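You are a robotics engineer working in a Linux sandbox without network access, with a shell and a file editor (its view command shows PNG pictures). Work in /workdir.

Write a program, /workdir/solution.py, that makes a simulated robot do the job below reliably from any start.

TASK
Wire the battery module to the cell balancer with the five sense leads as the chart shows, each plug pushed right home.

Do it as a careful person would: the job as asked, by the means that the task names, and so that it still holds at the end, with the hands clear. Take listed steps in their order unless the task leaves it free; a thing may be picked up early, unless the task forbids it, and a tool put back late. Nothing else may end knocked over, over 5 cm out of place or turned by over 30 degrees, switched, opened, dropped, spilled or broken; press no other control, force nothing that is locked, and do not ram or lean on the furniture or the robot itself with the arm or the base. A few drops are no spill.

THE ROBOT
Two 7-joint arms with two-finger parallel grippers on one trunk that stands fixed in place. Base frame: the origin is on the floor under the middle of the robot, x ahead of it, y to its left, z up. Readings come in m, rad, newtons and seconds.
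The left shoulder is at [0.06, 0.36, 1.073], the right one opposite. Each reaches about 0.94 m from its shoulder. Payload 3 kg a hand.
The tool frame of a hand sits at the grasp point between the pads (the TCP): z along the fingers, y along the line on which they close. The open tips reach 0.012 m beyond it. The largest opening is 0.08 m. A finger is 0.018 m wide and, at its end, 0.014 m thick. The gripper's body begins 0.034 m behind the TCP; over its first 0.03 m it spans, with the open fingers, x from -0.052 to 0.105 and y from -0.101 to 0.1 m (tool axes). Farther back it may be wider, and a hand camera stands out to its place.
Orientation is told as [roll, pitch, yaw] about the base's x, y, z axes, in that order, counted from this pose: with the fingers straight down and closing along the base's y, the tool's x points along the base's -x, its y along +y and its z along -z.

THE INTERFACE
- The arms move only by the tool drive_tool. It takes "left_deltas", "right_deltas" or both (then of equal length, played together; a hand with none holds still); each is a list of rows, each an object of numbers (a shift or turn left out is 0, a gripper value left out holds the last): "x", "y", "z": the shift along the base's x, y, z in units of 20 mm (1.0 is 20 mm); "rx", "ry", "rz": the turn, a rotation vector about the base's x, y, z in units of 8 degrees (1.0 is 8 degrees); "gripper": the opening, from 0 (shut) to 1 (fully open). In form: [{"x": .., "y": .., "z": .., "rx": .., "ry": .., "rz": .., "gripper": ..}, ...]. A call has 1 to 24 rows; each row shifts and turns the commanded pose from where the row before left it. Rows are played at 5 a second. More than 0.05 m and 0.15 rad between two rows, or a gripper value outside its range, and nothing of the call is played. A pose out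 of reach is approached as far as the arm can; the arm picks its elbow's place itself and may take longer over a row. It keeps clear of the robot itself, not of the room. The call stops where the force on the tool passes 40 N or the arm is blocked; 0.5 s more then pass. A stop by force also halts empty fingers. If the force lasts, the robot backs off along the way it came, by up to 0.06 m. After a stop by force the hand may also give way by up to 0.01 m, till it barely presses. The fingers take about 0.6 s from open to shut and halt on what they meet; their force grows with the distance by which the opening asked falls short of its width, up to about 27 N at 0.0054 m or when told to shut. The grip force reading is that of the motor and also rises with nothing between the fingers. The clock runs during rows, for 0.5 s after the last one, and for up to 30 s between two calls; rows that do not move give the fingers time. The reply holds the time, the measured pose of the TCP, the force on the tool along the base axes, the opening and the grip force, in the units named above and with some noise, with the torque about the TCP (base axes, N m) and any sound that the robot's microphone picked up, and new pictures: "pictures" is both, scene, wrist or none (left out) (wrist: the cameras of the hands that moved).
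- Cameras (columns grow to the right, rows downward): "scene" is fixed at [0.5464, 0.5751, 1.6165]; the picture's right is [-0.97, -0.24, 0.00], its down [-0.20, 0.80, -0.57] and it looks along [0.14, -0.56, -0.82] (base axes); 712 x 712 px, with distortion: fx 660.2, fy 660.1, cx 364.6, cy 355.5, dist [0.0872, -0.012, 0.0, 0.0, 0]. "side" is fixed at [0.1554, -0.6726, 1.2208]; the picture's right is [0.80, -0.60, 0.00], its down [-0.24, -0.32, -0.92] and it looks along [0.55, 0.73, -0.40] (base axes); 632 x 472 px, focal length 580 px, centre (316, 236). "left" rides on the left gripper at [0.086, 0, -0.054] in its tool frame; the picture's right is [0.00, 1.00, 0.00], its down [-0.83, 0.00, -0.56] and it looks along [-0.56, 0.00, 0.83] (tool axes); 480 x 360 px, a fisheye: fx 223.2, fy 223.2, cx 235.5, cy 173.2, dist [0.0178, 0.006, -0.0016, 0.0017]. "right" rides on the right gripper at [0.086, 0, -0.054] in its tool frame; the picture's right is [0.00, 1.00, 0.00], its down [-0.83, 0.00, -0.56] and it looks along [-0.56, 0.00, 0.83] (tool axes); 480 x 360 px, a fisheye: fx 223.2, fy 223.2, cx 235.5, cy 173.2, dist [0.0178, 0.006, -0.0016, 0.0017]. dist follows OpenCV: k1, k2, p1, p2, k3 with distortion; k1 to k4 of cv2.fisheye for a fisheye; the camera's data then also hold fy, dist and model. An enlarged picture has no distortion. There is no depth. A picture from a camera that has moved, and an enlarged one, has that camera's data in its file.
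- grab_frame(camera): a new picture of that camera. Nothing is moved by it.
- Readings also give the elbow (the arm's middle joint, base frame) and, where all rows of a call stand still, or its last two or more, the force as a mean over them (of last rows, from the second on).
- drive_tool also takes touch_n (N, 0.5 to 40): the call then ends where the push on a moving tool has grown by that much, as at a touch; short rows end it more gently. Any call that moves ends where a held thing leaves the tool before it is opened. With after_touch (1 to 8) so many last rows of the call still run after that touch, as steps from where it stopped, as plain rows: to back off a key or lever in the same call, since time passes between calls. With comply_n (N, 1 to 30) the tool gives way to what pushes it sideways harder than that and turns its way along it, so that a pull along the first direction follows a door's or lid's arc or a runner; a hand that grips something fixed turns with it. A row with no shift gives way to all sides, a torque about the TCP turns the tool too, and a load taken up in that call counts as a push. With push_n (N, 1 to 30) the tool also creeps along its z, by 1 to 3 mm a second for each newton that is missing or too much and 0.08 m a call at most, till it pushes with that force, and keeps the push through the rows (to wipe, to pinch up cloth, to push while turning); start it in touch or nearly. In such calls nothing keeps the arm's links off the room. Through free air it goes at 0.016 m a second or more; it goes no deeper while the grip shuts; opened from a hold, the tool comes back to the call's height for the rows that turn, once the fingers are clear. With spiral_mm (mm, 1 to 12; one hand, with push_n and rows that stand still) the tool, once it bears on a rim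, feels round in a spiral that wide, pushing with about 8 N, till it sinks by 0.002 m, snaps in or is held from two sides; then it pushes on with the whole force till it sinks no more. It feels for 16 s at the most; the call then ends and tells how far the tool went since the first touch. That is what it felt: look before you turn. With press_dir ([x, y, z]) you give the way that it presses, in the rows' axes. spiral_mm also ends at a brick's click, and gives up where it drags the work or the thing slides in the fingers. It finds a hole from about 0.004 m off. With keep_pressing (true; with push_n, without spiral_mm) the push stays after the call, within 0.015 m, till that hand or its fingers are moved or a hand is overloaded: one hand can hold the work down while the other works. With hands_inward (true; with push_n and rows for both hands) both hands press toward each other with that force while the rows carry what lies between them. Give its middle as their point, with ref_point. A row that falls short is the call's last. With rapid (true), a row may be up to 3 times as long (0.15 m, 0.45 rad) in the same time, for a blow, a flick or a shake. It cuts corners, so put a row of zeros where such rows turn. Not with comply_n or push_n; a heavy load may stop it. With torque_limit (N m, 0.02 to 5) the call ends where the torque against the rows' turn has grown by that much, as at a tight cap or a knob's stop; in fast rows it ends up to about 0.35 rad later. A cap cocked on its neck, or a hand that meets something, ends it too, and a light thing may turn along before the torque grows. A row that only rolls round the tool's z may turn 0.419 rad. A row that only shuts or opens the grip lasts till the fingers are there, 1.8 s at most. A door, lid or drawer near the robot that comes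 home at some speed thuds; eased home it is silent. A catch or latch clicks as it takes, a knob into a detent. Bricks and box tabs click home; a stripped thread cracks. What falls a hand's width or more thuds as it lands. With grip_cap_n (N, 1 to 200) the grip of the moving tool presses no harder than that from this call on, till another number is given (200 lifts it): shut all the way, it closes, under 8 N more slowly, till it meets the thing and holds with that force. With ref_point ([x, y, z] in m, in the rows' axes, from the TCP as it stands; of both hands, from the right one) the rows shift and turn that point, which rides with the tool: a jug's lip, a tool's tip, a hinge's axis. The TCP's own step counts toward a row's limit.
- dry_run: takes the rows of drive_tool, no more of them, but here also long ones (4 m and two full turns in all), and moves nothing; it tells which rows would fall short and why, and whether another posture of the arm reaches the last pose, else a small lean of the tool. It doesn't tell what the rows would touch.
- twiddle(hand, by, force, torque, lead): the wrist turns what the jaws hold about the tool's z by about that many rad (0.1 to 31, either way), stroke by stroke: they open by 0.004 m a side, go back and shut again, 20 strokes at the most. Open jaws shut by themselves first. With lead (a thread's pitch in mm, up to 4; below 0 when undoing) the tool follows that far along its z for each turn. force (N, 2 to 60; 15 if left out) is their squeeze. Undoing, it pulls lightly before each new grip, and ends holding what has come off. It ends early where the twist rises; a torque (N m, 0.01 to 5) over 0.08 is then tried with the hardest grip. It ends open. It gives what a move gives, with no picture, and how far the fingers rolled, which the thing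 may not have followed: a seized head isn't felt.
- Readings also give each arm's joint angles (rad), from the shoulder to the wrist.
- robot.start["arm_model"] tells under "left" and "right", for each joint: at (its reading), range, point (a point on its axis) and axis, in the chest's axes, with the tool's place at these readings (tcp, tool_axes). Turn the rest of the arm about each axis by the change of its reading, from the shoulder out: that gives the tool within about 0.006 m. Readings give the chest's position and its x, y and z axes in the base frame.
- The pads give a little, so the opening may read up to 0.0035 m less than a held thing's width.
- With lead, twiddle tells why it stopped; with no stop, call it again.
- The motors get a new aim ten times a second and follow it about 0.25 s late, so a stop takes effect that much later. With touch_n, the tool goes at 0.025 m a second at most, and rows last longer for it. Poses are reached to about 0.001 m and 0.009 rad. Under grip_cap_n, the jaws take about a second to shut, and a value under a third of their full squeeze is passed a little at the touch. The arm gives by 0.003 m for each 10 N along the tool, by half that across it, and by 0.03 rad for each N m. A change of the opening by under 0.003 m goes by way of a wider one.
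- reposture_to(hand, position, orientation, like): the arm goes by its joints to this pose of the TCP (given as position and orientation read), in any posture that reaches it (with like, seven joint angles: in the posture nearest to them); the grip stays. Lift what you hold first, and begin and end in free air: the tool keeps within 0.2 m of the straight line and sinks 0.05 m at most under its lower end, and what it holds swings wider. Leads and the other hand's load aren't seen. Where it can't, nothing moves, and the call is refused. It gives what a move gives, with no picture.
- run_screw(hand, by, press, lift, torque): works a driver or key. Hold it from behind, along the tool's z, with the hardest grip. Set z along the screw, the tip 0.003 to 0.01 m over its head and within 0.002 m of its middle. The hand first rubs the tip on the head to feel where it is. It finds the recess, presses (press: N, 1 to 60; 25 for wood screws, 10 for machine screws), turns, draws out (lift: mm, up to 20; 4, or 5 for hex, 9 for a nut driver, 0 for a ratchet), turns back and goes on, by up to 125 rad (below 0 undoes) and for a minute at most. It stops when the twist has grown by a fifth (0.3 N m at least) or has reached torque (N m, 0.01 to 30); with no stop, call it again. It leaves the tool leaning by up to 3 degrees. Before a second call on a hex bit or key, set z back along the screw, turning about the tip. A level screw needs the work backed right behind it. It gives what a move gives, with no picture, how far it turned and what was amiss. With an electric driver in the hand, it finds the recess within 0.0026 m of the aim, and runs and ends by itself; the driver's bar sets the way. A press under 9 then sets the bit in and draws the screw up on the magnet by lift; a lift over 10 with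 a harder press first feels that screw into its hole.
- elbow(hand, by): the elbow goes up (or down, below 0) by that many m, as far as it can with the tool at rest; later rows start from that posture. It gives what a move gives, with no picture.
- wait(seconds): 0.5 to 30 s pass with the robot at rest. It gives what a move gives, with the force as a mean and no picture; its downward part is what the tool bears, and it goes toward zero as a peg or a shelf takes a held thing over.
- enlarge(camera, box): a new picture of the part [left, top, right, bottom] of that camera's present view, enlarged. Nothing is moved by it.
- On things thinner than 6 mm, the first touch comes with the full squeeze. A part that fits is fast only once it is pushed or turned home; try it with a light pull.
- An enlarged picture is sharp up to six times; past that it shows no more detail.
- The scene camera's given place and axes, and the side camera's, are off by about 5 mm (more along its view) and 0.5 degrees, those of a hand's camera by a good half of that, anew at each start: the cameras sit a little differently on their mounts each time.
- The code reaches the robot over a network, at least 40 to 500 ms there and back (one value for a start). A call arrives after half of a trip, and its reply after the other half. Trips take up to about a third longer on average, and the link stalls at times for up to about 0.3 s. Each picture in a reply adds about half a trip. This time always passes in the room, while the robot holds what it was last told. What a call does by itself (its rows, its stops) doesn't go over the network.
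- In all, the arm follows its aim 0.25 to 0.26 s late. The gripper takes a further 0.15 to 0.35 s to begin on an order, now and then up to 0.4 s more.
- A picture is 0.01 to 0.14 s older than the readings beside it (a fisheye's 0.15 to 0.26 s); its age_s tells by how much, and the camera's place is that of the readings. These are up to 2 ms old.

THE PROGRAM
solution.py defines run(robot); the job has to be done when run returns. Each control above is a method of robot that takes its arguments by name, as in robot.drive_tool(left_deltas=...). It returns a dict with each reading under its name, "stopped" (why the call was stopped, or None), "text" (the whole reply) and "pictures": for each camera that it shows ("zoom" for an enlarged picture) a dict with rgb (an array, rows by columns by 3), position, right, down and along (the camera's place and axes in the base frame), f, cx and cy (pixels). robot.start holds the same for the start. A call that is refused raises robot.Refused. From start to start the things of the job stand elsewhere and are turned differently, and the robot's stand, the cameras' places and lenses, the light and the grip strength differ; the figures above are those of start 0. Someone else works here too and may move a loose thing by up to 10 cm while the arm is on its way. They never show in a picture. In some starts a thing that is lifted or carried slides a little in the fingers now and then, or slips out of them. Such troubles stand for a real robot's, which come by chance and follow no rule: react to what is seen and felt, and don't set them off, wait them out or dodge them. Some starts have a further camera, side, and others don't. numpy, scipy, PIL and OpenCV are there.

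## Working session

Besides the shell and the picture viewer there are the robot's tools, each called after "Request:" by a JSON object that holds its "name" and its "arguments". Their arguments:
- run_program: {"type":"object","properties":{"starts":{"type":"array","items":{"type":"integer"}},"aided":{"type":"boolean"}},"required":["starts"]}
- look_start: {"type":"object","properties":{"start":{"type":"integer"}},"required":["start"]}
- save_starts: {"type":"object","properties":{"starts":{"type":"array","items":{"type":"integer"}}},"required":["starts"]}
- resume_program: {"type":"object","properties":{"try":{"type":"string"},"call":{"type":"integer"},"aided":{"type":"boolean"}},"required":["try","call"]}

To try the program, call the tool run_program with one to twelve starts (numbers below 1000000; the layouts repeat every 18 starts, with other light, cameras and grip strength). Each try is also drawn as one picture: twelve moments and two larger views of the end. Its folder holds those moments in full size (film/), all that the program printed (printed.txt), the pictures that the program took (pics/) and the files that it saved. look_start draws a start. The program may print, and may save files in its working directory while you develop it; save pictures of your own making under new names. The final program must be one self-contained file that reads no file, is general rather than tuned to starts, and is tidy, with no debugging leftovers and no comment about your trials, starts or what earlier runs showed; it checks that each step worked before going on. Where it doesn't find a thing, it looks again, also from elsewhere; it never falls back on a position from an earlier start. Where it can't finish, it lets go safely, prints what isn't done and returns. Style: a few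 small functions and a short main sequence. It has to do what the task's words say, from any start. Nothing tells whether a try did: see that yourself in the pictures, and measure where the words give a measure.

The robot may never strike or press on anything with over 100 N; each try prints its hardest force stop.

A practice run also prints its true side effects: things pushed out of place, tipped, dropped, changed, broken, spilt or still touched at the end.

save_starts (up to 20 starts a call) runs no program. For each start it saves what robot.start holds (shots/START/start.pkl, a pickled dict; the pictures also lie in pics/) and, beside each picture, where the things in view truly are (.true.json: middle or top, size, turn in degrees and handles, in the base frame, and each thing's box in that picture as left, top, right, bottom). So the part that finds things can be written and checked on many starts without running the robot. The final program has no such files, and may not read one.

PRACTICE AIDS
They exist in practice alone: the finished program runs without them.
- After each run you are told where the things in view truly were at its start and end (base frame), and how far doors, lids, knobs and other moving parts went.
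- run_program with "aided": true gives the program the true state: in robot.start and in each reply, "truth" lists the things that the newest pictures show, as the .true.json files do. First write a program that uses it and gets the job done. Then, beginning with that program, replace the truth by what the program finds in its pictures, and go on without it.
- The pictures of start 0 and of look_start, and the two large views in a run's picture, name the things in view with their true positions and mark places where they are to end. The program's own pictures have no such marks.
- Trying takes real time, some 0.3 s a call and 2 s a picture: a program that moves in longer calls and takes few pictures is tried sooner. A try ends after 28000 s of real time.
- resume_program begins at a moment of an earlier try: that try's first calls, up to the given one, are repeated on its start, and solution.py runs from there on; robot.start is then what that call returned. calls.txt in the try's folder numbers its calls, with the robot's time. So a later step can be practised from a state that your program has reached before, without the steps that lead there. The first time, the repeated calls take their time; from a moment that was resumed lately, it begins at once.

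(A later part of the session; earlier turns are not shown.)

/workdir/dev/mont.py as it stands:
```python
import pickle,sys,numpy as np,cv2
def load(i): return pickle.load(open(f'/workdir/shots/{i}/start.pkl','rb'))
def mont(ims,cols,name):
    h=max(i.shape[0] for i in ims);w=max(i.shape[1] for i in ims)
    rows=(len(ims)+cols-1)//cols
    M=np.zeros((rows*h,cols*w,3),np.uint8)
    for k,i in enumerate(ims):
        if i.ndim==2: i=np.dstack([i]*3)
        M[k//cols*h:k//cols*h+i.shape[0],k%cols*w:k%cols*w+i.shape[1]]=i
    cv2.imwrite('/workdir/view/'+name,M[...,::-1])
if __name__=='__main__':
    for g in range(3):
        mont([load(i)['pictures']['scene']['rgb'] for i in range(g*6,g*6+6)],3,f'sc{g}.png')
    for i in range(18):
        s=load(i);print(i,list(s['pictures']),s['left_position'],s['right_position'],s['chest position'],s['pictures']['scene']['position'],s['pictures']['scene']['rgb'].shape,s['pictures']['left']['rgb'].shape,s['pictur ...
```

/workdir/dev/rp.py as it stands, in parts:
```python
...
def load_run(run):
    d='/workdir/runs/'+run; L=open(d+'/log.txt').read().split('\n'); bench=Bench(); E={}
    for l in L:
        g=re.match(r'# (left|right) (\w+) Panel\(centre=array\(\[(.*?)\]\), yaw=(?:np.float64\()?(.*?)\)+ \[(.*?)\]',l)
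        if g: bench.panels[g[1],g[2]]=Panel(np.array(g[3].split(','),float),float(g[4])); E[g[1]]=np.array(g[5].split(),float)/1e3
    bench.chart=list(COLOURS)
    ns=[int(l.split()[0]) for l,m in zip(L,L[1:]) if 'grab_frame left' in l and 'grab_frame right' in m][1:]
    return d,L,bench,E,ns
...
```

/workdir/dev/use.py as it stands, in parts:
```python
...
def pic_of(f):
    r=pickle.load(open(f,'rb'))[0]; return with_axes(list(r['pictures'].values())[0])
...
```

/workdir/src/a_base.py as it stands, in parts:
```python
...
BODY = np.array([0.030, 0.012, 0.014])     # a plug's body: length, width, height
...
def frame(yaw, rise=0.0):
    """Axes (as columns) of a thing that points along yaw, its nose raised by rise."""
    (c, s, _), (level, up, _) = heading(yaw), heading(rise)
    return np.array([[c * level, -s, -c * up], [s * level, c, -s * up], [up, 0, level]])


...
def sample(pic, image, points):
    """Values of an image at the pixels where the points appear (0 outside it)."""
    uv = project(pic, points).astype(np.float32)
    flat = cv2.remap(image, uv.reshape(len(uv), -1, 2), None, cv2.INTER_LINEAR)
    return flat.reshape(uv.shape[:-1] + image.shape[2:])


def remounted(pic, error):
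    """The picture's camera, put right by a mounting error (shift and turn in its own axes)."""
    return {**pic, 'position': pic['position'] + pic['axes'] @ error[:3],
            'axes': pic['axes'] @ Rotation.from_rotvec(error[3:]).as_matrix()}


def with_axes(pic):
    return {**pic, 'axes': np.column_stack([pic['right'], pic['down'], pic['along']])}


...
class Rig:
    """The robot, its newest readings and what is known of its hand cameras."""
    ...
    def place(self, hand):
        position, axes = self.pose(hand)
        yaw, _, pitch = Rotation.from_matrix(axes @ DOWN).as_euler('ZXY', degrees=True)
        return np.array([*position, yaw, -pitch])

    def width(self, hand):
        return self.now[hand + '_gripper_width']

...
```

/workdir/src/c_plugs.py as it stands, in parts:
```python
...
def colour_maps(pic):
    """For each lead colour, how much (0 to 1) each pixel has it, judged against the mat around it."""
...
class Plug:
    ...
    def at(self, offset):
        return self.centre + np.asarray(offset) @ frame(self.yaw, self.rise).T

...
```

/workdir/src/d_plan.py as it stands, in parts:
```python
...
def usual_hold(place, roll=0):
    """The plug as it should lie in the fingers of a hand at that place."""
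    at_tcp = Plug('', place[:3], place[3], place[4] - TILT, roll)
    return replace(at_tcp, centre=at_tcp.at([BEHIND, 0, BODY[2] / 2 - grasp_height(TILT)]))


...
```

```bash
cd /workdir && cat > dev/t40.py <<'E'
"""held errors: list the worst in-hand measurements"""
import sys,re,glob
bad=[];n=0
for d in sorted(sum([glob.glob('/workdir/runs/'+a+'*') for a in sys.argv[1:]],[])):
    L=open(d+'/log.txt').read().replace('np.float64','').replace('array','').split('\n')
    for i,l in enumerate(L):
        if l.startswith('# held seen'):
            v=[float(x) for x in re.findall(r'-?\d+\.?\d*',l)]
            if len(v)<8: continue
            n+=1
            dz,dr=v[2]-v[6],v[3]-v[7]
            pin=dz+29*dr/57.3
            if abs(dr)>7 or abs(pin)>3.5: bad.append((d.split('/')[-1],L[i-1].split()[:3],round(dz,1),round(dr,1),round(pin,1),v[3],v[7]))
print(n,len(bad))
for b in bad: print(*b)
E
python3 dev/t40.py 015 017
```

```text
129 32
017_start100 ['131', 'enlarge', 'right'] 3.5 -14.3 -3.7 -14.3 -0.0
017_start100 ['154', 'enlarge', 'right'] 4.6 -17.4 -4.2 -17.2 0.2
017_start100 ['229', 'enlarge', 'right'] 3.7 -16.2 -4.5 -14.8 1.4
017_start100 ['310', 'enlarge', 'left'] 2.6 5.3 5.3 3.3 -2.0
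017_start101 ['66', 'enlarge', 'right'] 3.9 -19.6 -6.0 -22.4 -2.8
017_start101 ['84', 'enlarge', 'right'] 3.3 -14.5 -4.0 -14.3 0.2
017_start101 ['124', 'enlarge', 'right'] 3.8 -17.3 -5.0 -17.2 0.1
017_start101 ['235', 'enlarge', 'right'] 3.8 -20.6 -6.6 -20.5 0.1
017_start103 ['180', 'enlarge', 'right'] -3.7 15.5 4.1 16.2 0.7
017_start103 ['238', 'enlarge', 'right'] 3.5 -20.9 -7.1 -22.0 -1.1
017_start105 ['205', 'enlarge', 'right'] 4.1 -15.6 -3.8 -14.8 0.8
017_start105 ['210', 'enlarge', 'right'] 4.4 -14.7 -3.0 -13.8 0.9
017_start105 ['228', 'enlarge', 'right'] 5.4 -21.2 -5.3 -21.0 0.2
017_start105 ['233', 'enlarge', 'right'] 5.2 -21.6 -5.7 -21.0 0.6
017_start105 ['256', 'enlarge', 'right'] 4.1 -16.8 -4.4 -17.7 -0.9
017_start105 ['296', 'enlarge', 'right'] 4.5 -17.8 -4.5 -16.7 1.1
017_start105 ['317', 'enlarge', 'right'] 2.7 -7.1 -0.9 -8.1 -1.0
017_start105 ['322', 'enlarge', 'right'] 4.6 -15.7 -3.3 -17.2 -1.5
017_start105 ['344', 'enlarge', 'right'] 2.5 -10.3 -2.7 -10.5 -0.2
017_start90 ['113', 'enlarge', 'right'] 3.8 -20.7 -6.7 -21.5 -0.8
017_start90 ['135', 'enlarge', 'right'] 3.4 -17.8 -5.6 -16.7 1.1
017_start90 ['211', 'enlarge', 'right'] 5.2 -23.7 -6.8 -23.9 -0.2
017_start90 ['229', 'enlarge', 'right'] 1.8 -12.7 -4.6 -12.4 0.3
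017_start90 ['251', 'enlarge', 'right'] 4.1 -23.2 -7.6 -23.4 -0.2
017_start91 ['110', 'enlarge', 'right'] 5.4 -13.0 -1.2 -11.9 1.1
017_start95 ['168', 'enlarge', 'left'] 0.3 -9.8 -4.7 -10.5 -0.7
017_start97 ['127', 'enlarge', 'right'] 3.2 -15.1 -4.4 -13.8 1.3
017_start97 ['132', 'enlarge', 'right'] 3.5 -15.4 -4.3 -13.4 2.0
017_start97 ['189', 'enlarge', 'right'] 4.2 -18.7 -5.3 -18.6 0.1
017_start97 ['264', 'enlarge', 'right'] 3.8 -19.2 -5.9 -20.1 -0.9
017_start99 ['113', 'enlarge', 'left'] 6.0 -20.3 -4.3 -17.2 3.1
017_start99 ['185', 'enlarge', 'left'] 3.8 -16.9 -4.8 -18.1 -1.2
```

```bash
cd /workdir && python3 dev/show.py a.png 4 runs/017_start100/p{131,229}.pkl runs/017_start101/p066.pkl runs/017_start103/p180.pkl runs/017_start105/p228.pkl runs/017_start90/p251.pkl runs/017_start99/p113.pkl runs/017_start95/p168.pkl; grep -c "held seen" runs/015*/log.txt; grep -h "held seen" runs/015_start88/log.txt | head -3; diff <(sed -n '/^def look_in_hand/,/^def press(/p' src_v2/e_act.py) <(sed -n '/^def look_in_hand/,/^def press(/p' src/e_act.py);  diff <(sed -n '/^def held_plug/,/^def tail(/p' src_v2/c_plugs.py) <(sed -n '/^def held_plug/,/^def tail(/p' src/c_plugs.py)
```

```text
runs/015_start84/log.txt:0
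runs/015_start85/log.txt:0
runs/015_start86/log.txt:0
runs/015_start87/log.txt:0
runs/015_start88/log.txt:0
runs/015_start89/log.txt:0
runs/015_start92/log.txt:0
runs/015_start94/log.txt:0
runs/015_start96/log.txt:0
runs/015_start98/log.txt:0
5c5
<     check_held(rig, hand, 0.0145)
---
>     check_held(rig, hand, STRAIGHT)
8,10c8
<     seen = held_plug(rig.look(hand, usual.centre, 0.04), usual)
<     HELD(rig, hand, usual, seen)
<     return place, seen
---
>     return place, held_plug(rig.look(hand, usual.centre, 0.04), usual)
```

View /workdir/view/a.png

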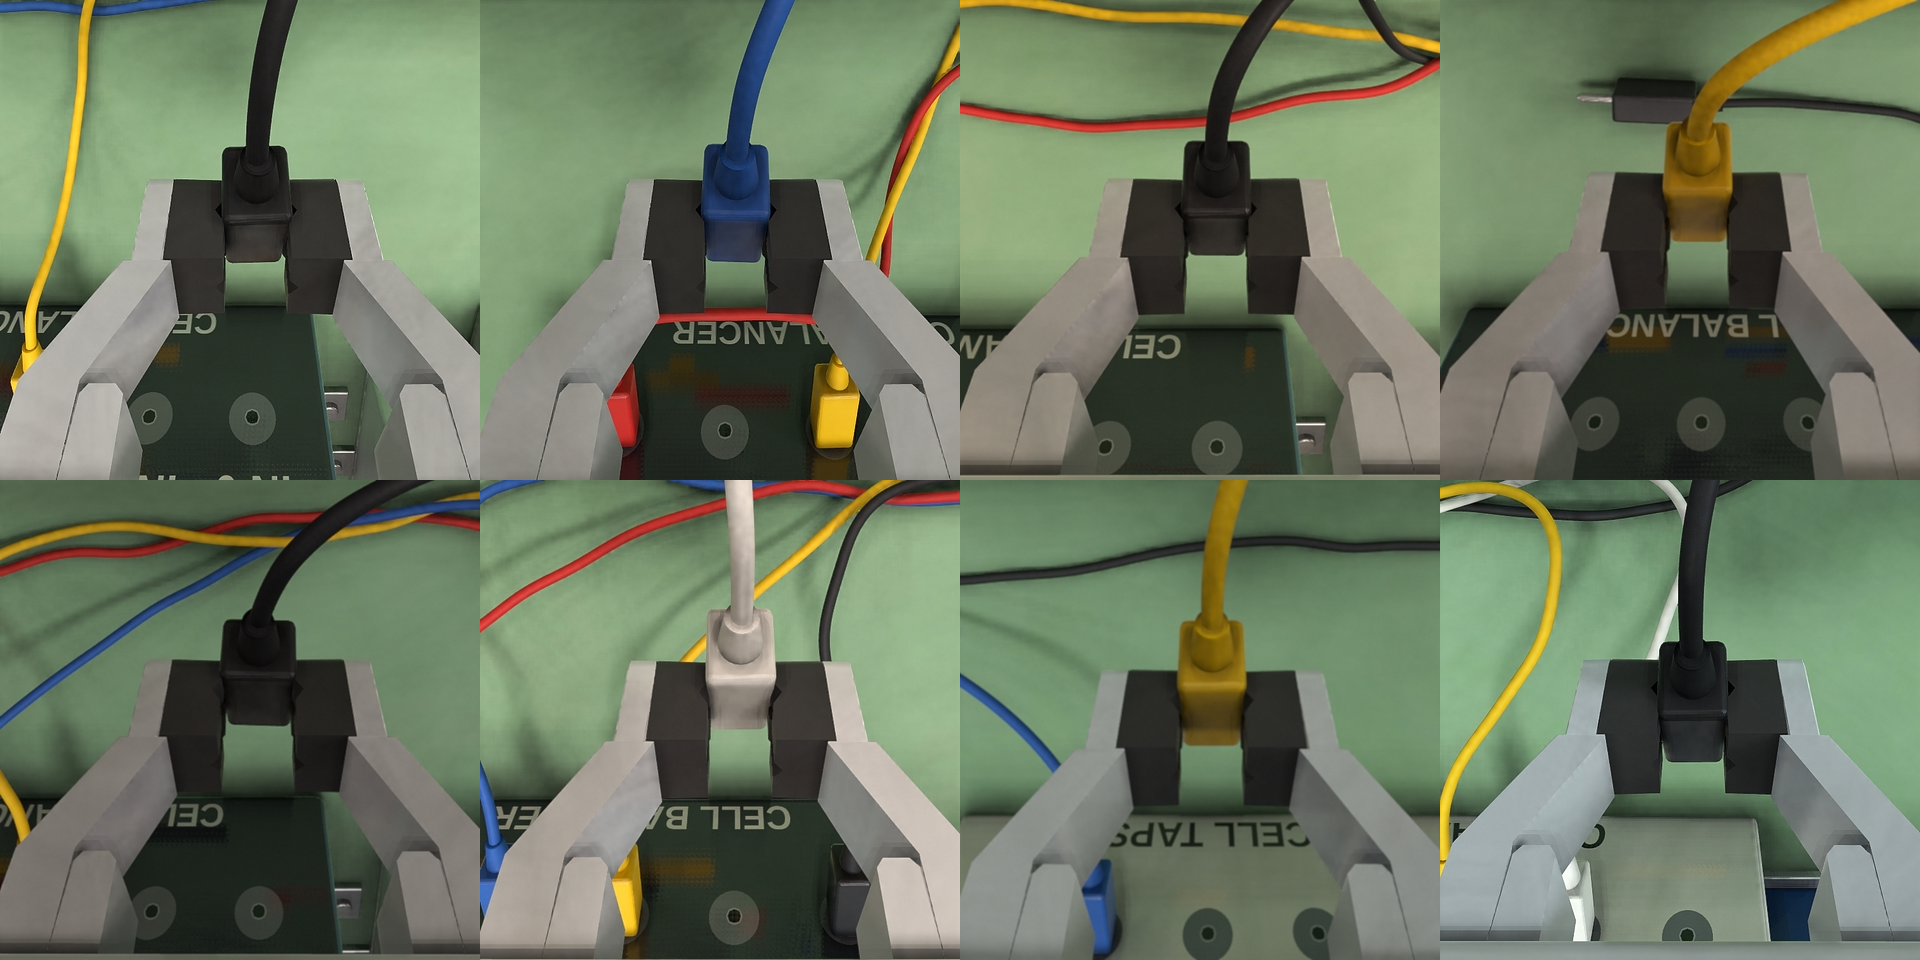

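```bash
cd /workdir && cat dev/rp.py dev/use.py; for r in runs/017_start*; do echo $r; grep -h "Panel" $r/log.txt | sed 's/np.float64//g; s/Panel(centre=array//; s/  */ /g' | cut -c1-170; grep "^# depth" $r/log.txt | tr -d '[]' | awk '{printf "%.1f ", $4} END {print ""}'; done
```

```text
"""replay of a run's surveys"""
from use import *
import re,ast
def load_run(run):
    d='/workdir/runs/'+run; L=open(d+'/log.txt').read().split('\n'); bench=Bench(); E={}
    for l in L:
        g=re.match(r'# (left|right) (\w+) Panel\(centre=array\(\[(.*?)\]\), yaw=(?:np.float64\()?(.*?)\)+ \[(.*?)\]',l)
        if g: bench.panels[g[1],g[2]]=Panel(np.array(g[3].split(','),float),float(g[4])); E[g[1]]=np.array(g[5].split(),float)/1e3
    bench.chart=list(COLOURS)
    ns=[int(l.split()[0]) for l,m in zip(L,L[1:]) if 'grab_frame left' in l and 'grab_frame right' in m][1:]
    return d,L,bench,E,ns
def survey_at(d,bench,E,n):
    rs=[pickle.load(open(f'{d}/p{k:03d}.pkl','rb'))[0] for k in (n,n+1)]
    T={}
    for r in rs:
        for t in r.get('truth') or []:
            if 'plug' in t['name']: T[t['name'].split()[0],tuple(t['centre'])]=t
    bench.home={(dv,k) for dv in SHAPES for k in range(5) if any(np.linalg.norm(np.array(c)-bench.panel(dv).socket(k))<0.022 for _,c in T)}
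    return [remounted(with_axes(r['pictures'][h]),E[h]) for r,h in zip(rs,HANDS)],T
def one(run):
    d,L,bench,E,ns=load_run(run); out=[]
    for n in ns:
        pics,T=survey_at(d,bench,E,n); seen=set(); line=[]
        for h,pic in zip(HANDS,pics):
            pic=coloured(pic)
            for p in find_plugs(pic,np.array([bench.front-0.06,pic['position'][1],bench.top(h)]),(0.44,0.7),bench.solids()):
                dd,k=min(((np.linalg.norm(np.array(k[1])[:2]-p.centre[:2]),k) for k in T if k[0]==p.colour),default=(1,None))
                if dd>0.02: line.append(f'FALSE {h[0]} {p.colour} {p.centre[:2]} m{p.mismatch:.2f}')
                else:
                    seen.add(k); out.append(p.mismatch)
        line+=[f'MISS {k[0]} {k[1]}' for k in T if k not in seen and k[1][2]<0.775 and not any(k2[0]==k[0] and np.linalg.norm(np.subtract(k2[1],k[1]))<0.004 for k2 in seen)]
        if line: print(run,n,' | '.join(line),flush=True)
    print(run,len(ns),'surveys; true mismatch',np.percentile(out,[50,90,97,100]),flush=True)
if __name__=='__main__':
    from multiprocessing import Pool
    cv2.setNumThreads(1)
    Pool(2).map(one,sys.argv[1:],1)
import sys,glob,json,pickle,time,os
sys.path.insert(0,'/workdir/dev')
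from mont import mont
for f in sorted(glob.glob('/workdir/src/*.py')): exec(compile(open(f).read(),f,'exec'))
np.set_printoptions(precision=3,suppress=True,linewidth=200)
def pic_of(f):
    r=pickle.load(open(f,'rb'))[0]; return with_axes(list(r['pictures'].values())[0])
def truth(n):
    T={}
    for f in glob.glob(f'/workdir/shots/{n%18}/pics/*.true.json'):
        for t in json.load(open(f))['things']:
            if 'plug' in t['name']: T[(t['name'].split()[0],tuple(t['centre']))]=t
    return T
def NOTE(*a): print(*(f'{x.colour}{(x.centre*1e3).round(1)} y{x.yaw:.1f} p{x.rise:.1f} r{x.roll:.0f} c{x.cover:.2f} m{x.mismatch:.2f}' if isinstance(x, Plug) else x for x in a))
runs/017_start100
# left module ([0.7733, 0.2747, 0.79 ]), yaw=(0.041747133103557536)) [ 1.6097 0.0185 -3.252 -0.1759 -2.5276 -2.1624] 1
# right balancer ([ 0.773 , -0.023 , 0.7904]), yaw=(0.006467358409280813)) [-1.0066 0.5672 7.7986 4.7106 -4.3686 -1.1685] 1
0.0 -2.1 -2.7 -2.5 -2.8 0.0 -2.5 -0.5 1.4 -0.5 -0.1 0.0 -2.5 
runs/017_start101
# left module ([0.7732, 0.275 , 0.7904]), yaw=(0.19285551310584315)) [ 0.197 -0.0315 0.3797 3.0199 -2.7393 -0.6706] 1
# right balancer ([ 0.7725, -0.0232, 0.7896]), yaw=(0.19597592822711188)) [ 2.2532 0.1902 0.2668 -2.2446 0.0323 -1.1328] 1
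-1.6 -2.0 -0.4 -2.4 -0.5 -0.3 -1.1 -0.3 -2.0 -1.8 
runs/017_start103
# left module ([0.7736, 0.2754, 0.7909]), yaw=(0.1851136409590767)) [ 0.6241 -0.0969 3.4793 -0.4666 -0.2792 -2.092 ] 1
# right balancer ([ 0.7713, -0.0238, 0.7907]), yaw=(0.27602080326842243)) [ 2.3975 0.6579 4.5416 1.6683 -0.5946 -5.2787] 1
-0.7 -0.7 -1.1 -0.6 -1.2 -0.9 -1.6 -1.7 -1.0 -1.2 
runs/017_start105
# left module ([0.7733, 0.2749, 0.7913]), yaw=(0.011923584521484138)) [ 0.5914 0.561 -1.2004 -1.5326 2.2341 2.1959] 1
# right balancer ([ 0.7747, -0.0234, 0.7897]), yaw=(0.05637548681968124)) [ 1.982 -0.1201 2.5483 0.3798 -2.0335 -1.0128] 1
-0.6 -1.2 -0.4 -1.3 -1.3 -3.3 -0.4 -1.3 -2.7 -1.8 -0.2 -1.9 -0.9 -2.6 -2.7 
runs/017_start110
# left module ([0.7733, 0.3763, 0.7902]), yaw=(0.12936780530052677)) [ 2.8189 0.7027 1.7548 -1.5147 -1.2273 -2.0935] 1
# right balancer ([0.772 , 0.0741, 0.791 ]), yaw=(0.013410558287291928)) [-0.3629 -2.4636 -1.1034 1.0702 -0.8591 -1.7917] 1
# left balancer ([0.7731, 0.0759, 0.7911]), yaw=(0.12063756760370879)) [ 2.7577 1.5406 0.9727 -0.6589 -0.9287 -2.3283] 1
-1.4 -1.2 -1.3 -1.2 -1.1 1.4 -1.9 -0.8 -1.4 1.1 
runs/017_start112
# left module ([0.7732, 0.2755, 0.7914]), yaw=(0.07650406644832762)) [-0.9238 -1.4532 2.3286 -0.9733 -0.0411 2.493 ] 1
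# right balancer ([ 0.7716, -0.0255, 0.7895]), yaw=(-0.1390553849313435)) [ 2.2113 -1.0656 -6.849 4.5653 2.8301 -1.8097] 1
-1.5 0.6 0.7 0.5 -0.9 -0.8 0.4 -0.6 -0.7 0.5 
runs/017_start90
# left module ([0.7733, 0.1751, 0.7904]), yaw=(0.05029139020344737)) [ 2.7197 1.275 3.3623 2.7223 -4.0836 -2.99 ] 1
# right balancer ([ 0.7725, -0.1232, 0.7905]), yaw=(-0.1552318486574231)) [ 0.7978 -1.5699 -2.2284 -0.1559 -0.3953 -3.4238] 1
-0.3 -2.4 -2.1 -1.1 -0.7 -1.2 -1.6 -2.4 -1.2 -0.4 
runs/017_start91
# left module ([0.7731, 0.3754, 0.7904]), yaw=(0.12715227400111678)) [-0.1525 0.3071 0.3029 -1.3202 -2.8758 -0.8695] 1
# right balancer ([0.7744, 0.0757, 0.7913]), yaw=(0.06980987355286043)) [-0.6618 -2.299 2.6133 2.6827 4.0583 1.7972] 1
# left balancer ([0.7728, 0.0748, 0.7913]), yaw=(0.10668419618606342)) [-0.8138 1.015 -0.2758 -0.3536 -2.0659 -0.6506] 1
-0.6 -0.7 -1.1 -0.5 -0.7 -1.0 -0.5 0.0 -0.6 -0.3 
runs/017_start93
# left module ([0.7735, 0.2754, 0.79 ]), yaw=(0.2321247016309342)) [ 0.5107 -0.9502 -0.5802 -0.5043 -2.7886 -1.2583] 1
# right balancer ([ 0.7728, -0.0262, 0.7903]), yaw=(0.20715480828365632)) [ 0.4945 0.5354 3.2992 -4.1639 -0.5683 1.548 ] 1
-0.7 1.0 -1.1 -0.8 -0.6 -0.8 0.6 0.8 1.0 1.4 
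runs/017_start95
# left module ([0.7733, 0.2261, 0.7894]), yaw=(0.18159769898324704)) [ 2.1564 2.6 0.9208 1.4555 -1.8414 -3.7714] 1
# right balancer ([ 0.7726, -0.076 , 0.7906]), yaw=(0.15386214191906053)) [ 0.4491 -0.2086 -0.0334 -3.5631 -6.4063 -5.1637] 1
-1.6 -1.1 -1.2 -1.1 -1.2 0.8 0.6 1.0 0.6 0.7 
runs/017_start97
# left module ([0.7728, 0.3751, 0.7903]), yaw=(0.20685610998709816)) [ 0.2776 1.0153 0.2181 0.6755 1.0253 -1.5696] 1
# right balancer ([0.7727, 0.0767, 0.7893]), yaw=(0.1609083456816721)) [ 0.9062 -0.0796 -7.9682 -4.9401 0.7287 -2.5514] 1
# left balancer ([0.773 , 0.0757, 0.7914]), yaw=(0.20245008355809926)) [ 1.0326 1.587 -0.3571 -0.1146 0.8014 -1.617 ] 1
0.1 0.2 0.3 -2.5 -1.8 0.1 -0.1 -1.9 -0.6 -1.7 -0.5 
runs/017_start99
# left module ([0.7737, 0.2759, 0.791 ]), yaw=(-0.09605309115730329)) [ 1.6867 0.7799 0.5018 -2.5514 2.0502 -1.7113] 1
# right balancer ([ 0.7711, -0.0257, 0.7898]), yaw=(-0.021641540235792747)) [-0.5964 -1.7101 -2.0349 1.871 -1.0657 -0.8575] 1
-1.2 -0.7 1.0 -1.1 -0.8 -0.7 0.8 1.0 0.8 1.0 
```

```bash
cd /workdir && cat > dev/t41.py <<'E'
"""in-hand measurement, replayed"""
from rp import *
exec(open('/workdir/dev/held_new.py').read())
def cases(run):
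    d,L,bench,E,ns=load_run(run)
    L=[l.replace('np.float64','').replace('array','') for l in L]
    for i,l in enumerate(L):
        if l.startswith('# held seen'):
            v=[float(x) for x in re.findall(r'-?\d+\.?\d*',l)]
            if len(v)<8: continue
            n,_,hand=L[i-1].split()[:3]
            dep=next((m for m in L[i:i+12] if m.startswith('# depth')),None)
            dep=[float(x) for x in re.findall(r'-?\d+\.?\d*(?:e-?\d+)?',dep)] if dep and 'True' in dep else [np.nan]*5
            r,last=pickle.load(open(f'{d}/p{int(n):03d}.pkl','rb'))
            rig=Rig.__new__(Rig); rig.now=last
            usual=usual_hold(rig.place(hand),90*(rig.width(hand)>0.012))
            yield hand,n,remounted(with_axes(r['pictures']['zoom']),E[hand]),usual,v,dep
out=[]
for run in sys.argv[1:]:
    for hand,n,pic,usual,v,dep in cases(run):
        seen=held_plug(pic,usual)
        o=(seen.centre-usual.centre)@frame(usual.yaw,usual.rise)*1e3
        dz,dr=o[2]-v[6],seen.rise-usual.rise-v[7]
        out.append((o[1],dep[1],o[1]+dep[1],dz,dr,dz+dr/2))
        if abs(dr)>7 or abs(o[1]+dep[1])>1.5: print(run,n,hand,np.round(out[-1],1))
out=np.array(out); print(len(out),'mean',np.nanmean(out,0),'sd',np.nanstd(out,0))
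E
cat > dev/held_new.py <<'E'
def held_plug(pic, usual):
    """The plug in the fingers, from where the mat shows between them, above its nose and below its rear."""
    mat, steps = colour_maps(pic)['mat'], np.arange(-0.008, 0.016, 0.0002)
    across = np.arange(-0.012, 0.012, 0.0002)
    gap = np.max([sample(pic, mat, usual.at([[0, y, z] for y in across])) for z in (0.017, 0.019)], 0) > 0.5
    aside = across[gap].mean() if 0.008 < gap.sum() * 0.0002 < 0.016 else 0

    def edge(x, y, way):
        line = usual.at([[x, y + aside, way * (BODY[1 if usual.roll else 2] / 2 + step)] for step in steps])
        return steps[np.argmax(np.r_[sample(pic, mat, line)[:-1], 1] > 0.5)]

    nose, rear = edge(0.0145, 0, 1), -min(edge(-0.0145, y, -1) for y in (-0.004, 0.004))
    if max(abs(nose), abs(rear)) > 0.012:
        nose = rear = 0
    return replace(usual, centre=usual.at([0, aside, (nose + rear) / 2]), rise=usual.rise + np.degrees((nose - rear) / 0.024))
E
cd dev && python3 t41.py $(ls ../runs | grep ^017)
```

```text
017_start101 66 right [  0.   -1.6  -1.6   3.9 -19.6  -5.9]
017_start105 210 right [ 2.3 -0.4  1.9  1.9 -2.8  0.5]
017_start90 211 right [ 3.2 -1.6  1.6  0.1  0.7  0.4]
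017_start90 251 right [ 2.8 -1.2  1.6 -0.9 -0.3 -1. ]
017_start95 97 left [ 0.  -1.6 -1.6  0.6 -4.2 -1.5]
017_start95 168 left [-0.  -1.2 -1.2  0.3 -9.8 -4.6]
129 mean [ 1.092 -0.719  0.319  0.557 -1.527 -0.207] sd [1.048 0.989 0.656 1.168 2.431 1.282]
```

```bash
cd /workdir && cat > dev/held_new.py <<'E'
def held_plug(pic, usual):
    """The plug in the fingers, from where the mat shows between them, above its nose and below its rear."""
    mat, steps, across = colour_maps(pic)['mat'], np.arange(-0.008, 0.016, 0.0002), np.arange(-0.012, 0.012, 0.0002)
    lines = usual.at([[[0, y, z] for y in across] for z in np.arange(0.011, 0.02, 0.001)])
    gap = across[sample(pic, mat, lines).max(0) > 0.5]
    aside = gap.mean() if len(gap) and 0.009 < np.ptp(gap) < 0.016 else 0

    def edge(x, y, way):
        line = usual.at([[x, y + aside, way * (BODY[1 if usual.roll else 2] / 2 + step)] for step in steps])
        return steps[np.argmax(np.r_[sample(pic, mat, line)[:-1], 1] > 0.5)]

    nose, rear = edge(0.0145, 0, 1), -min(edge(-0.0145, y, -1) for y in (-0.004, 0.004))
    if max(abs(nose), abs(rear)) > 0.012:
        nose = rear = 0
    return replace(usual, centre=usual.at([0, aside, (nose + rear) / 2]), rise=usual.rise + np.degrees((nose - rear) / 0.024))
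E
cd dev && python3 t41.py $(ls ../runs | grep ^017); cat > /tmp/t.py <<'E'
from rp import *
ims=[]
for f in ['017_start101/p066','017_start95/p097','017_start95/p168','017_start105/p210']:
    p=pic_of(f'/workdir/runs/{f}.pkl'); m=colour_maps(p)
    ims.append(np.vstack([p['rgb'],np.dstack([m[c]*255 for c in ('black','white','mat')]).astype(np.uint8)])[::2,::2])
mont(ims,4,'a.png')
E
PYTHONPATH=. python3 /tmp/t.py
```

```text
017_start101 66 right [  0.   -1.6  -1.6   3.9 -19.6  -5.9]
017_start105 210 right [ 2.3 -0.4  1.9  1.9 -2.8  0.5]
017_start90 251 right [ 2.8 -1.2  1.6 -0.9 -0.3 -1. ]
017_start95 97 left [ 0.  -1.6 -1.6  0.6 -4.2 -1.5]
017_start95 168 left [-0.  -1.2 -1.2  0.3 -9.8 -4.6]
129 mean [ 1.068 -0.719  0.294  0.562 -1.545 -0.211] sd [1.049 0.989 0.666 1.165 2.431 1.282]Traceback (most recent call last):
  File "/tmp/t.py", line 1, in <module>
    from rp import *
  File "/workdir/dev/rp.py", line 2, in <module>
    from use import *
  File "/workdir/dev/use.py", line 3, in <module>
    from mont import mont
  File "/workdir/dev/mont.py", line 1, in <module>
    import pickle,sys,numpy as np,cv2
ModuleNotFoundError: No module named 'cv2'
```

View /workdir/view/a.png

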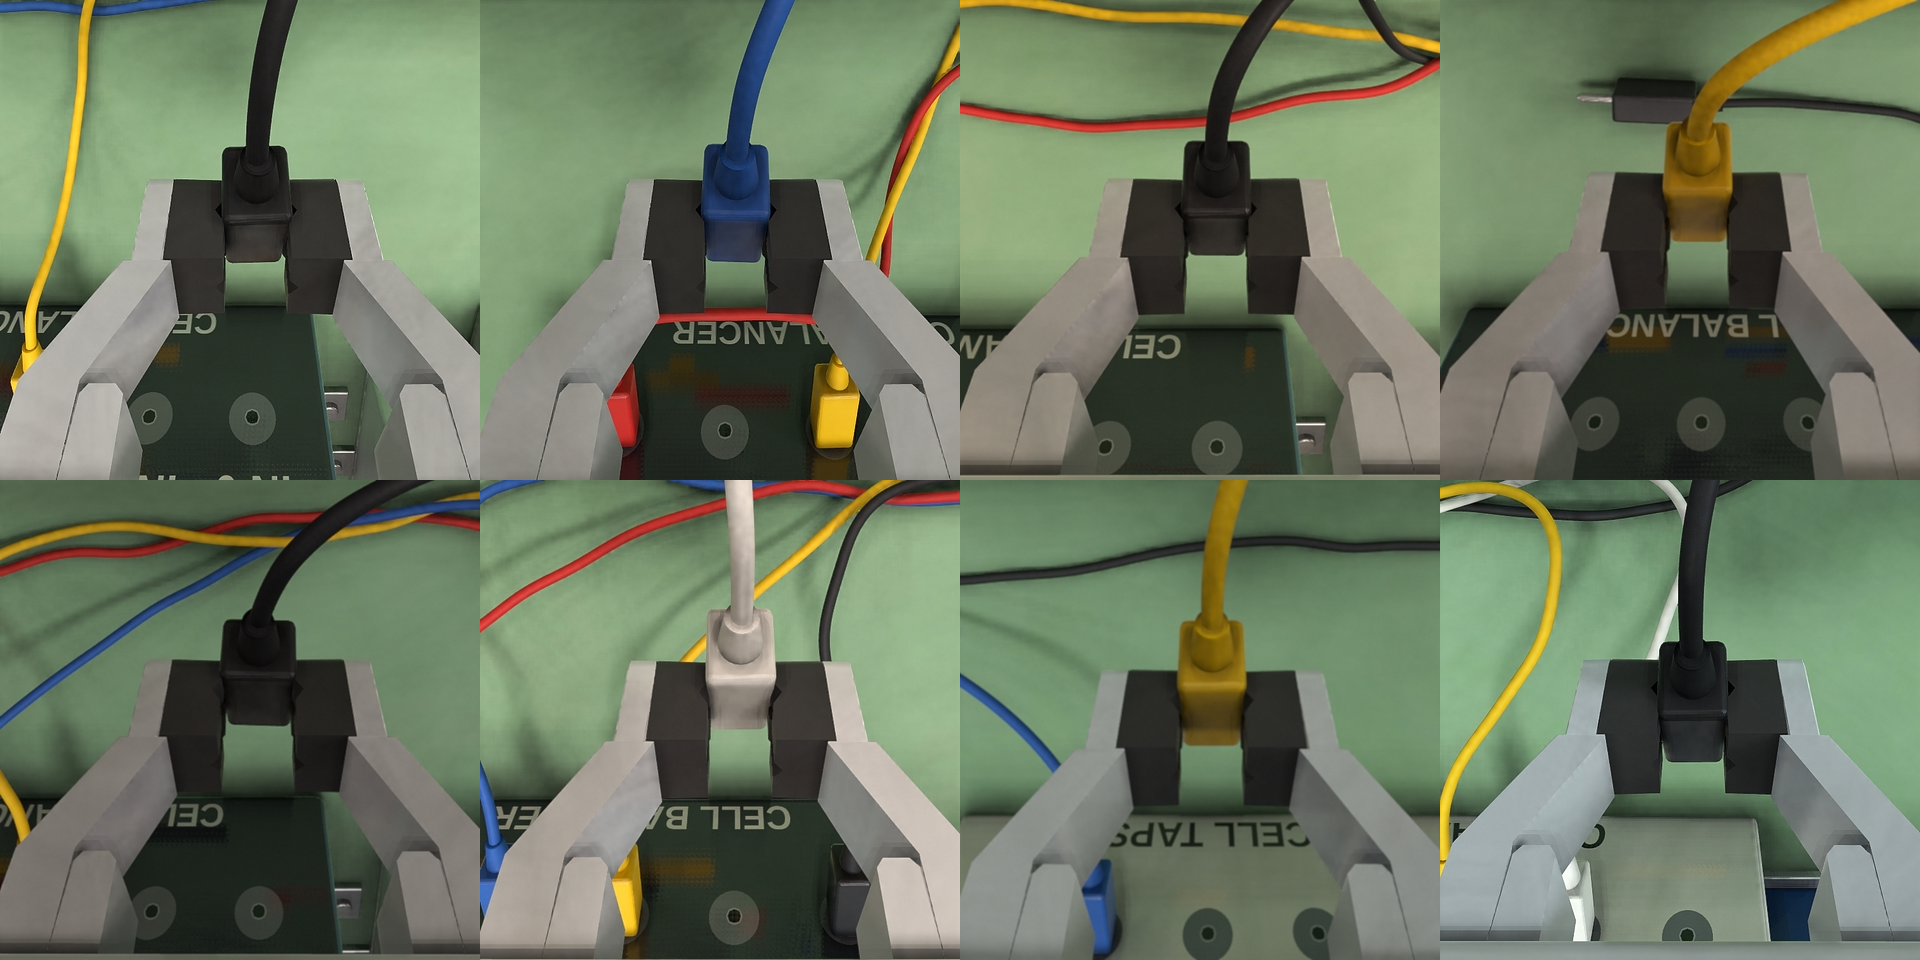

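```bash
cd /workdir && cat > dev/held_new.py <<'E'
def held_plug(pic, usual):
    """The plug in the fingers, from where the mat shows between them, above its nose and below its rear."""
    mat, steps, across = colour_maps(pic)['mat'], np.arange(-0.008, 0.016, 0.0002), np.arange(-0.012, 0.012, 0.0002)
    lines = sample(pic, mat, usual.at([[[0, y, z] for y in across] for z in np.arange(0.009, 0.022, 0.001)])) > 0.5
    aside = np.median([across[gap].mean() for gap in lines if 0.009 < gap.sum() * 0.0002 < 0.015] or [0])

    def edge(x, y, way):
        line = usual.at([[x, y + aside, way * (BODY[1 if usual.roll else 2] / 2 + step)] for step in steps])
        return steps[np.argmax(np.r_[sample(pic, mat, line)[:-1], 1] > 0.5)]

    nose, rear = edge(0.0145, 0, 1), -min(edge(-0.0145, y, -1) for y in (-0.004, 0.004))
    if max(abs(nose), abs(rear)) > 0.012:
        nose = rear = 0
    return replace(usual, centre=usual.at([0, aside, (nose + rear) / 2]), rise=usual.rise + np.degrees((nose - rear) / 0.024))
E
cd dev && python3 t41.py $(ls ../runs | grep ^017)
```

```text
017_start105 210 right [ 2.3 -0.4  1.9  1.9 -2.8  0.5]
017_start90 211 right [ 3.2 -1.6  1.6  0.1  0.7  0.4]
017_start90 251 right [ 2.8 -1.2  1.6 -0.9 -0.3 -1. ]
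129 mean [ 1.179 -0.719  0.423  0.509 -1.297 -0.14 ] sd [1.    0.989 0.555 1.146 1.668 1.122]
```

```bash
cd /workdir && grep -ho "heard: [a-z, ;]*" runs/01[2-7]*/log.txt | sed 's/ stop.*//; s/ the .*//' | sort | uniq -c; grep -n "heard: pop\|heard: .*thud" runs/01[4-7]*/log.txt | cut -c1-150; python3 - <<'E'
import pickle,glob
E
grep -m2 -h "heard" runs/017_start91/calls.txt | cut -c1-300
```

```text
      2 heard: pop
    383 heard: snap
runs/017_start100/log.txt:289:216 413.4 drive l 8 [0.5914, 0.3849, 0.9359] [0.1, -10.3, 0.6] F [-0.6, -0.2, 0.3] w 0.035 q [0.2, 0.1, -0.2, 2.4, 0.1, 
runs/017_start91/log.txt:518:403 898.2 drive l 18 [0.5962, 0.0405, 0.784] [0.0, -18.4, -89.1] F [7.8, 6.8, 0.6] w 0.011 q [-0.0, 0.7, 0.5, 2.0, -0.1, 
```

```bash
cd /workdir && sed -n 500,524p runs/017_start91/log.txt | grep -v "^# fit\|guess" | cut -c1-230; grep -h "stops so far" runs/01[4-7]*/log.txt | grep "passed its limit" | grep -o "limit at [0-9]* N" | sort | uniq -c; grep -l "passed its limit" runs/01[4-7]*/log.txt
```

```text
390 grab_frame left None
391 grab_frame right None
# ends m0(183,107,94)0 b0(113,-107,85)ch m2(126,41,82)ch/0.04 m4(118,37,154)ch/0.19
# STEP ('balancer', 0) shift left (-52, 18, -0.004)
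392 877.2 drive r 8 [0.5932, -0.2679, 0.9902] [-0.1, 12.8, -0.1] F [0.5, -0.2, 0.4] w 0.0217 q [0.1, 0.2, 0.0, 2.0, 0.0, 1.2, 0.2] stops so far: 1, the hardest at 40 N
393 880.2 drive l 11 [0.627, 0.0955, 0.868] [-0.1, -9.7, 33.5] F [0.0, 0.1, 0.2] w 0.0499 q [0.9, 0.5, -0.5, 2.0, 0.1, 0.6, 1.0] stops so far: 1, the hardest at 40 N
394 enlarge left [101, 54, 238, 191]
395 882.8 drive l 6 [0.6572, 0.046, 0.8364] [0.0, -17.2, 33.5] F [-1.6, 0.1, -0.8] w 0.0499 q [1.0, 0.7, -0.5, 1.8, 0.1, 0.6, 1.1] stops so far: 1, the hardest at 40 N
396 enlarge left [152, 47, 324, 219]
# true [([0.66, 0.047, 0.747], 173.0, 90)]
397 886.2 drive l 3 [0.6552, 0.0469, 0.7721] [0.1, -16.4, 27.7] F [0.3, -0.6, -0.7] w 0.0499 q [0.9, 0.8, -0.4, 1.8, 0.1, 0.4, 1.0] stops so far: 1, the hardest at 40 N
398 887.4 drive l 2 [0.6553, 0.0487, 0.7761] [0.1, -16.4, 27.2] F [-0.2, 0.5, 0.2] w 0.0499 q [0.9, 0.8, -0.4, 1.8, 0.1, 0.4, 1.0] stops so far: 1, the hardest at 40 N
399 888.6 drive l 2 [0.6561, 0.0494, 0.776] [-0.5, -16.4, 27.4] F [-0.1, 0.3, 0.6] w 0.0499 q [0.9, 0.8, -0.4, 1.8, 0.1, 0.4, 1.0] stops so far: 1, the hardest at 40 N
400 890.2 drive l 1 [0.6568, 0.0482, 0.7579] [-0.4, -16.4, 27.4] F [0.0, -0.1, 1.7] w 0.05 q [0.9, 0.9, -0.4, 1.8, 0.1, 0.4, 1.0] stops so far: 1, the hardest at 40 N
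401 891.8 drive l 1 [0.6569, 0.0484, 0.7578] [-0.2, -16.4, 27.3] F [-0.2, 0.8, 1.8] w 0.011 q [0.9, 0.9, -0.4, 1.8, 0.1, 0.4, 1.0] stops so far: 1, the hardest at 40 N
402 893.2 drive l 2 [0.6527, 0.0368, 0.8186] [-0.3, -16.3, 27.3] F [0.5, -0.1, -0.3] w 0.011 q [0.9, 0.7, -0.4, 1.8, 0.1, 0.5, 1.0] stops so far: 1, the hardest at 40 N
403 898.2 drive l 18 [0.5962, 0.0405, 0.784] [0.0, -18.4, -89.1] F [7.8, 6.8, 0.6] w 0.011 q [-0.0, 0.7, 0.5, 2.0, -0.1, 0.3, -1.1] heard: pop stops so far: 1, the hardest at 40 N
404 900.1 drive l 1 [0.5971, 0.0383, 0.7695] [0.5, -18.2, -89.4] F [0.7, -0.4, -0.3] w 0.011 q [0.0, 0.8, 0.5, 2.0, -0.1, 0.3, -1.1] stops so far: 1, the hardest at 40 N stopped in row 1 (left hand): the force on the tool changed 
405 901.5 drive l 1 [0.5971, 0.0382, 0.7695] [0.4, -18.1, -89.2] F [-0.8, -1.2, 1.4] w 0.0221 q [0.0, 0.8, 0.5, 2.0, -0.1, 0.3, -1.1] stops so far: 1, the hardest at 40 N
406 902.8 drive l 2 [0.5978, 0.0379, 0.8199] [0.0, -18.0, -88.9] F [0.5, -0.6, -0.5] w 0.0221 q [-0.0, 0.7, 0.5, 2.0, -0.1, 0.4, -1.1] stops so far: 1, the hardest at 40 N
407 906.3 drive l 13 [0.5969, 0.4767, 0.9309] [-0.4, -9.8, 0.4] F [0.0, -0.5, 0.0] w 0.0221 q [-0.3, 0.1, 0.1, 2.3, 0.1, 0.5, -0.3] stops so far: 1, the hardest at 40 N
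408 909.5 drive r 8 [0.5952, -0.0258, 0.9312] [0.1, -9.9, -0.1] F [-0.4, -0.5, 0.0] w 0.0217 q [0.4, 0.4, 0.1, 2.0, -0.2, 0.6, 0.7] stops so far: 1, the hardest at 40 N
409 grab_frame left None
     12 limit at 40 N
      2 limit at 46 N
      1 limit at 48 N
      1 limit at 57 N
runs/014_start74/log.txt
runs/015_start85/log.txt
runs/015_start87/log.txt
runs/015_start94/log.txt
runs/017_start100/log.txt
runs/017_start112/log.txt
runs/017_start91/log.txt
```

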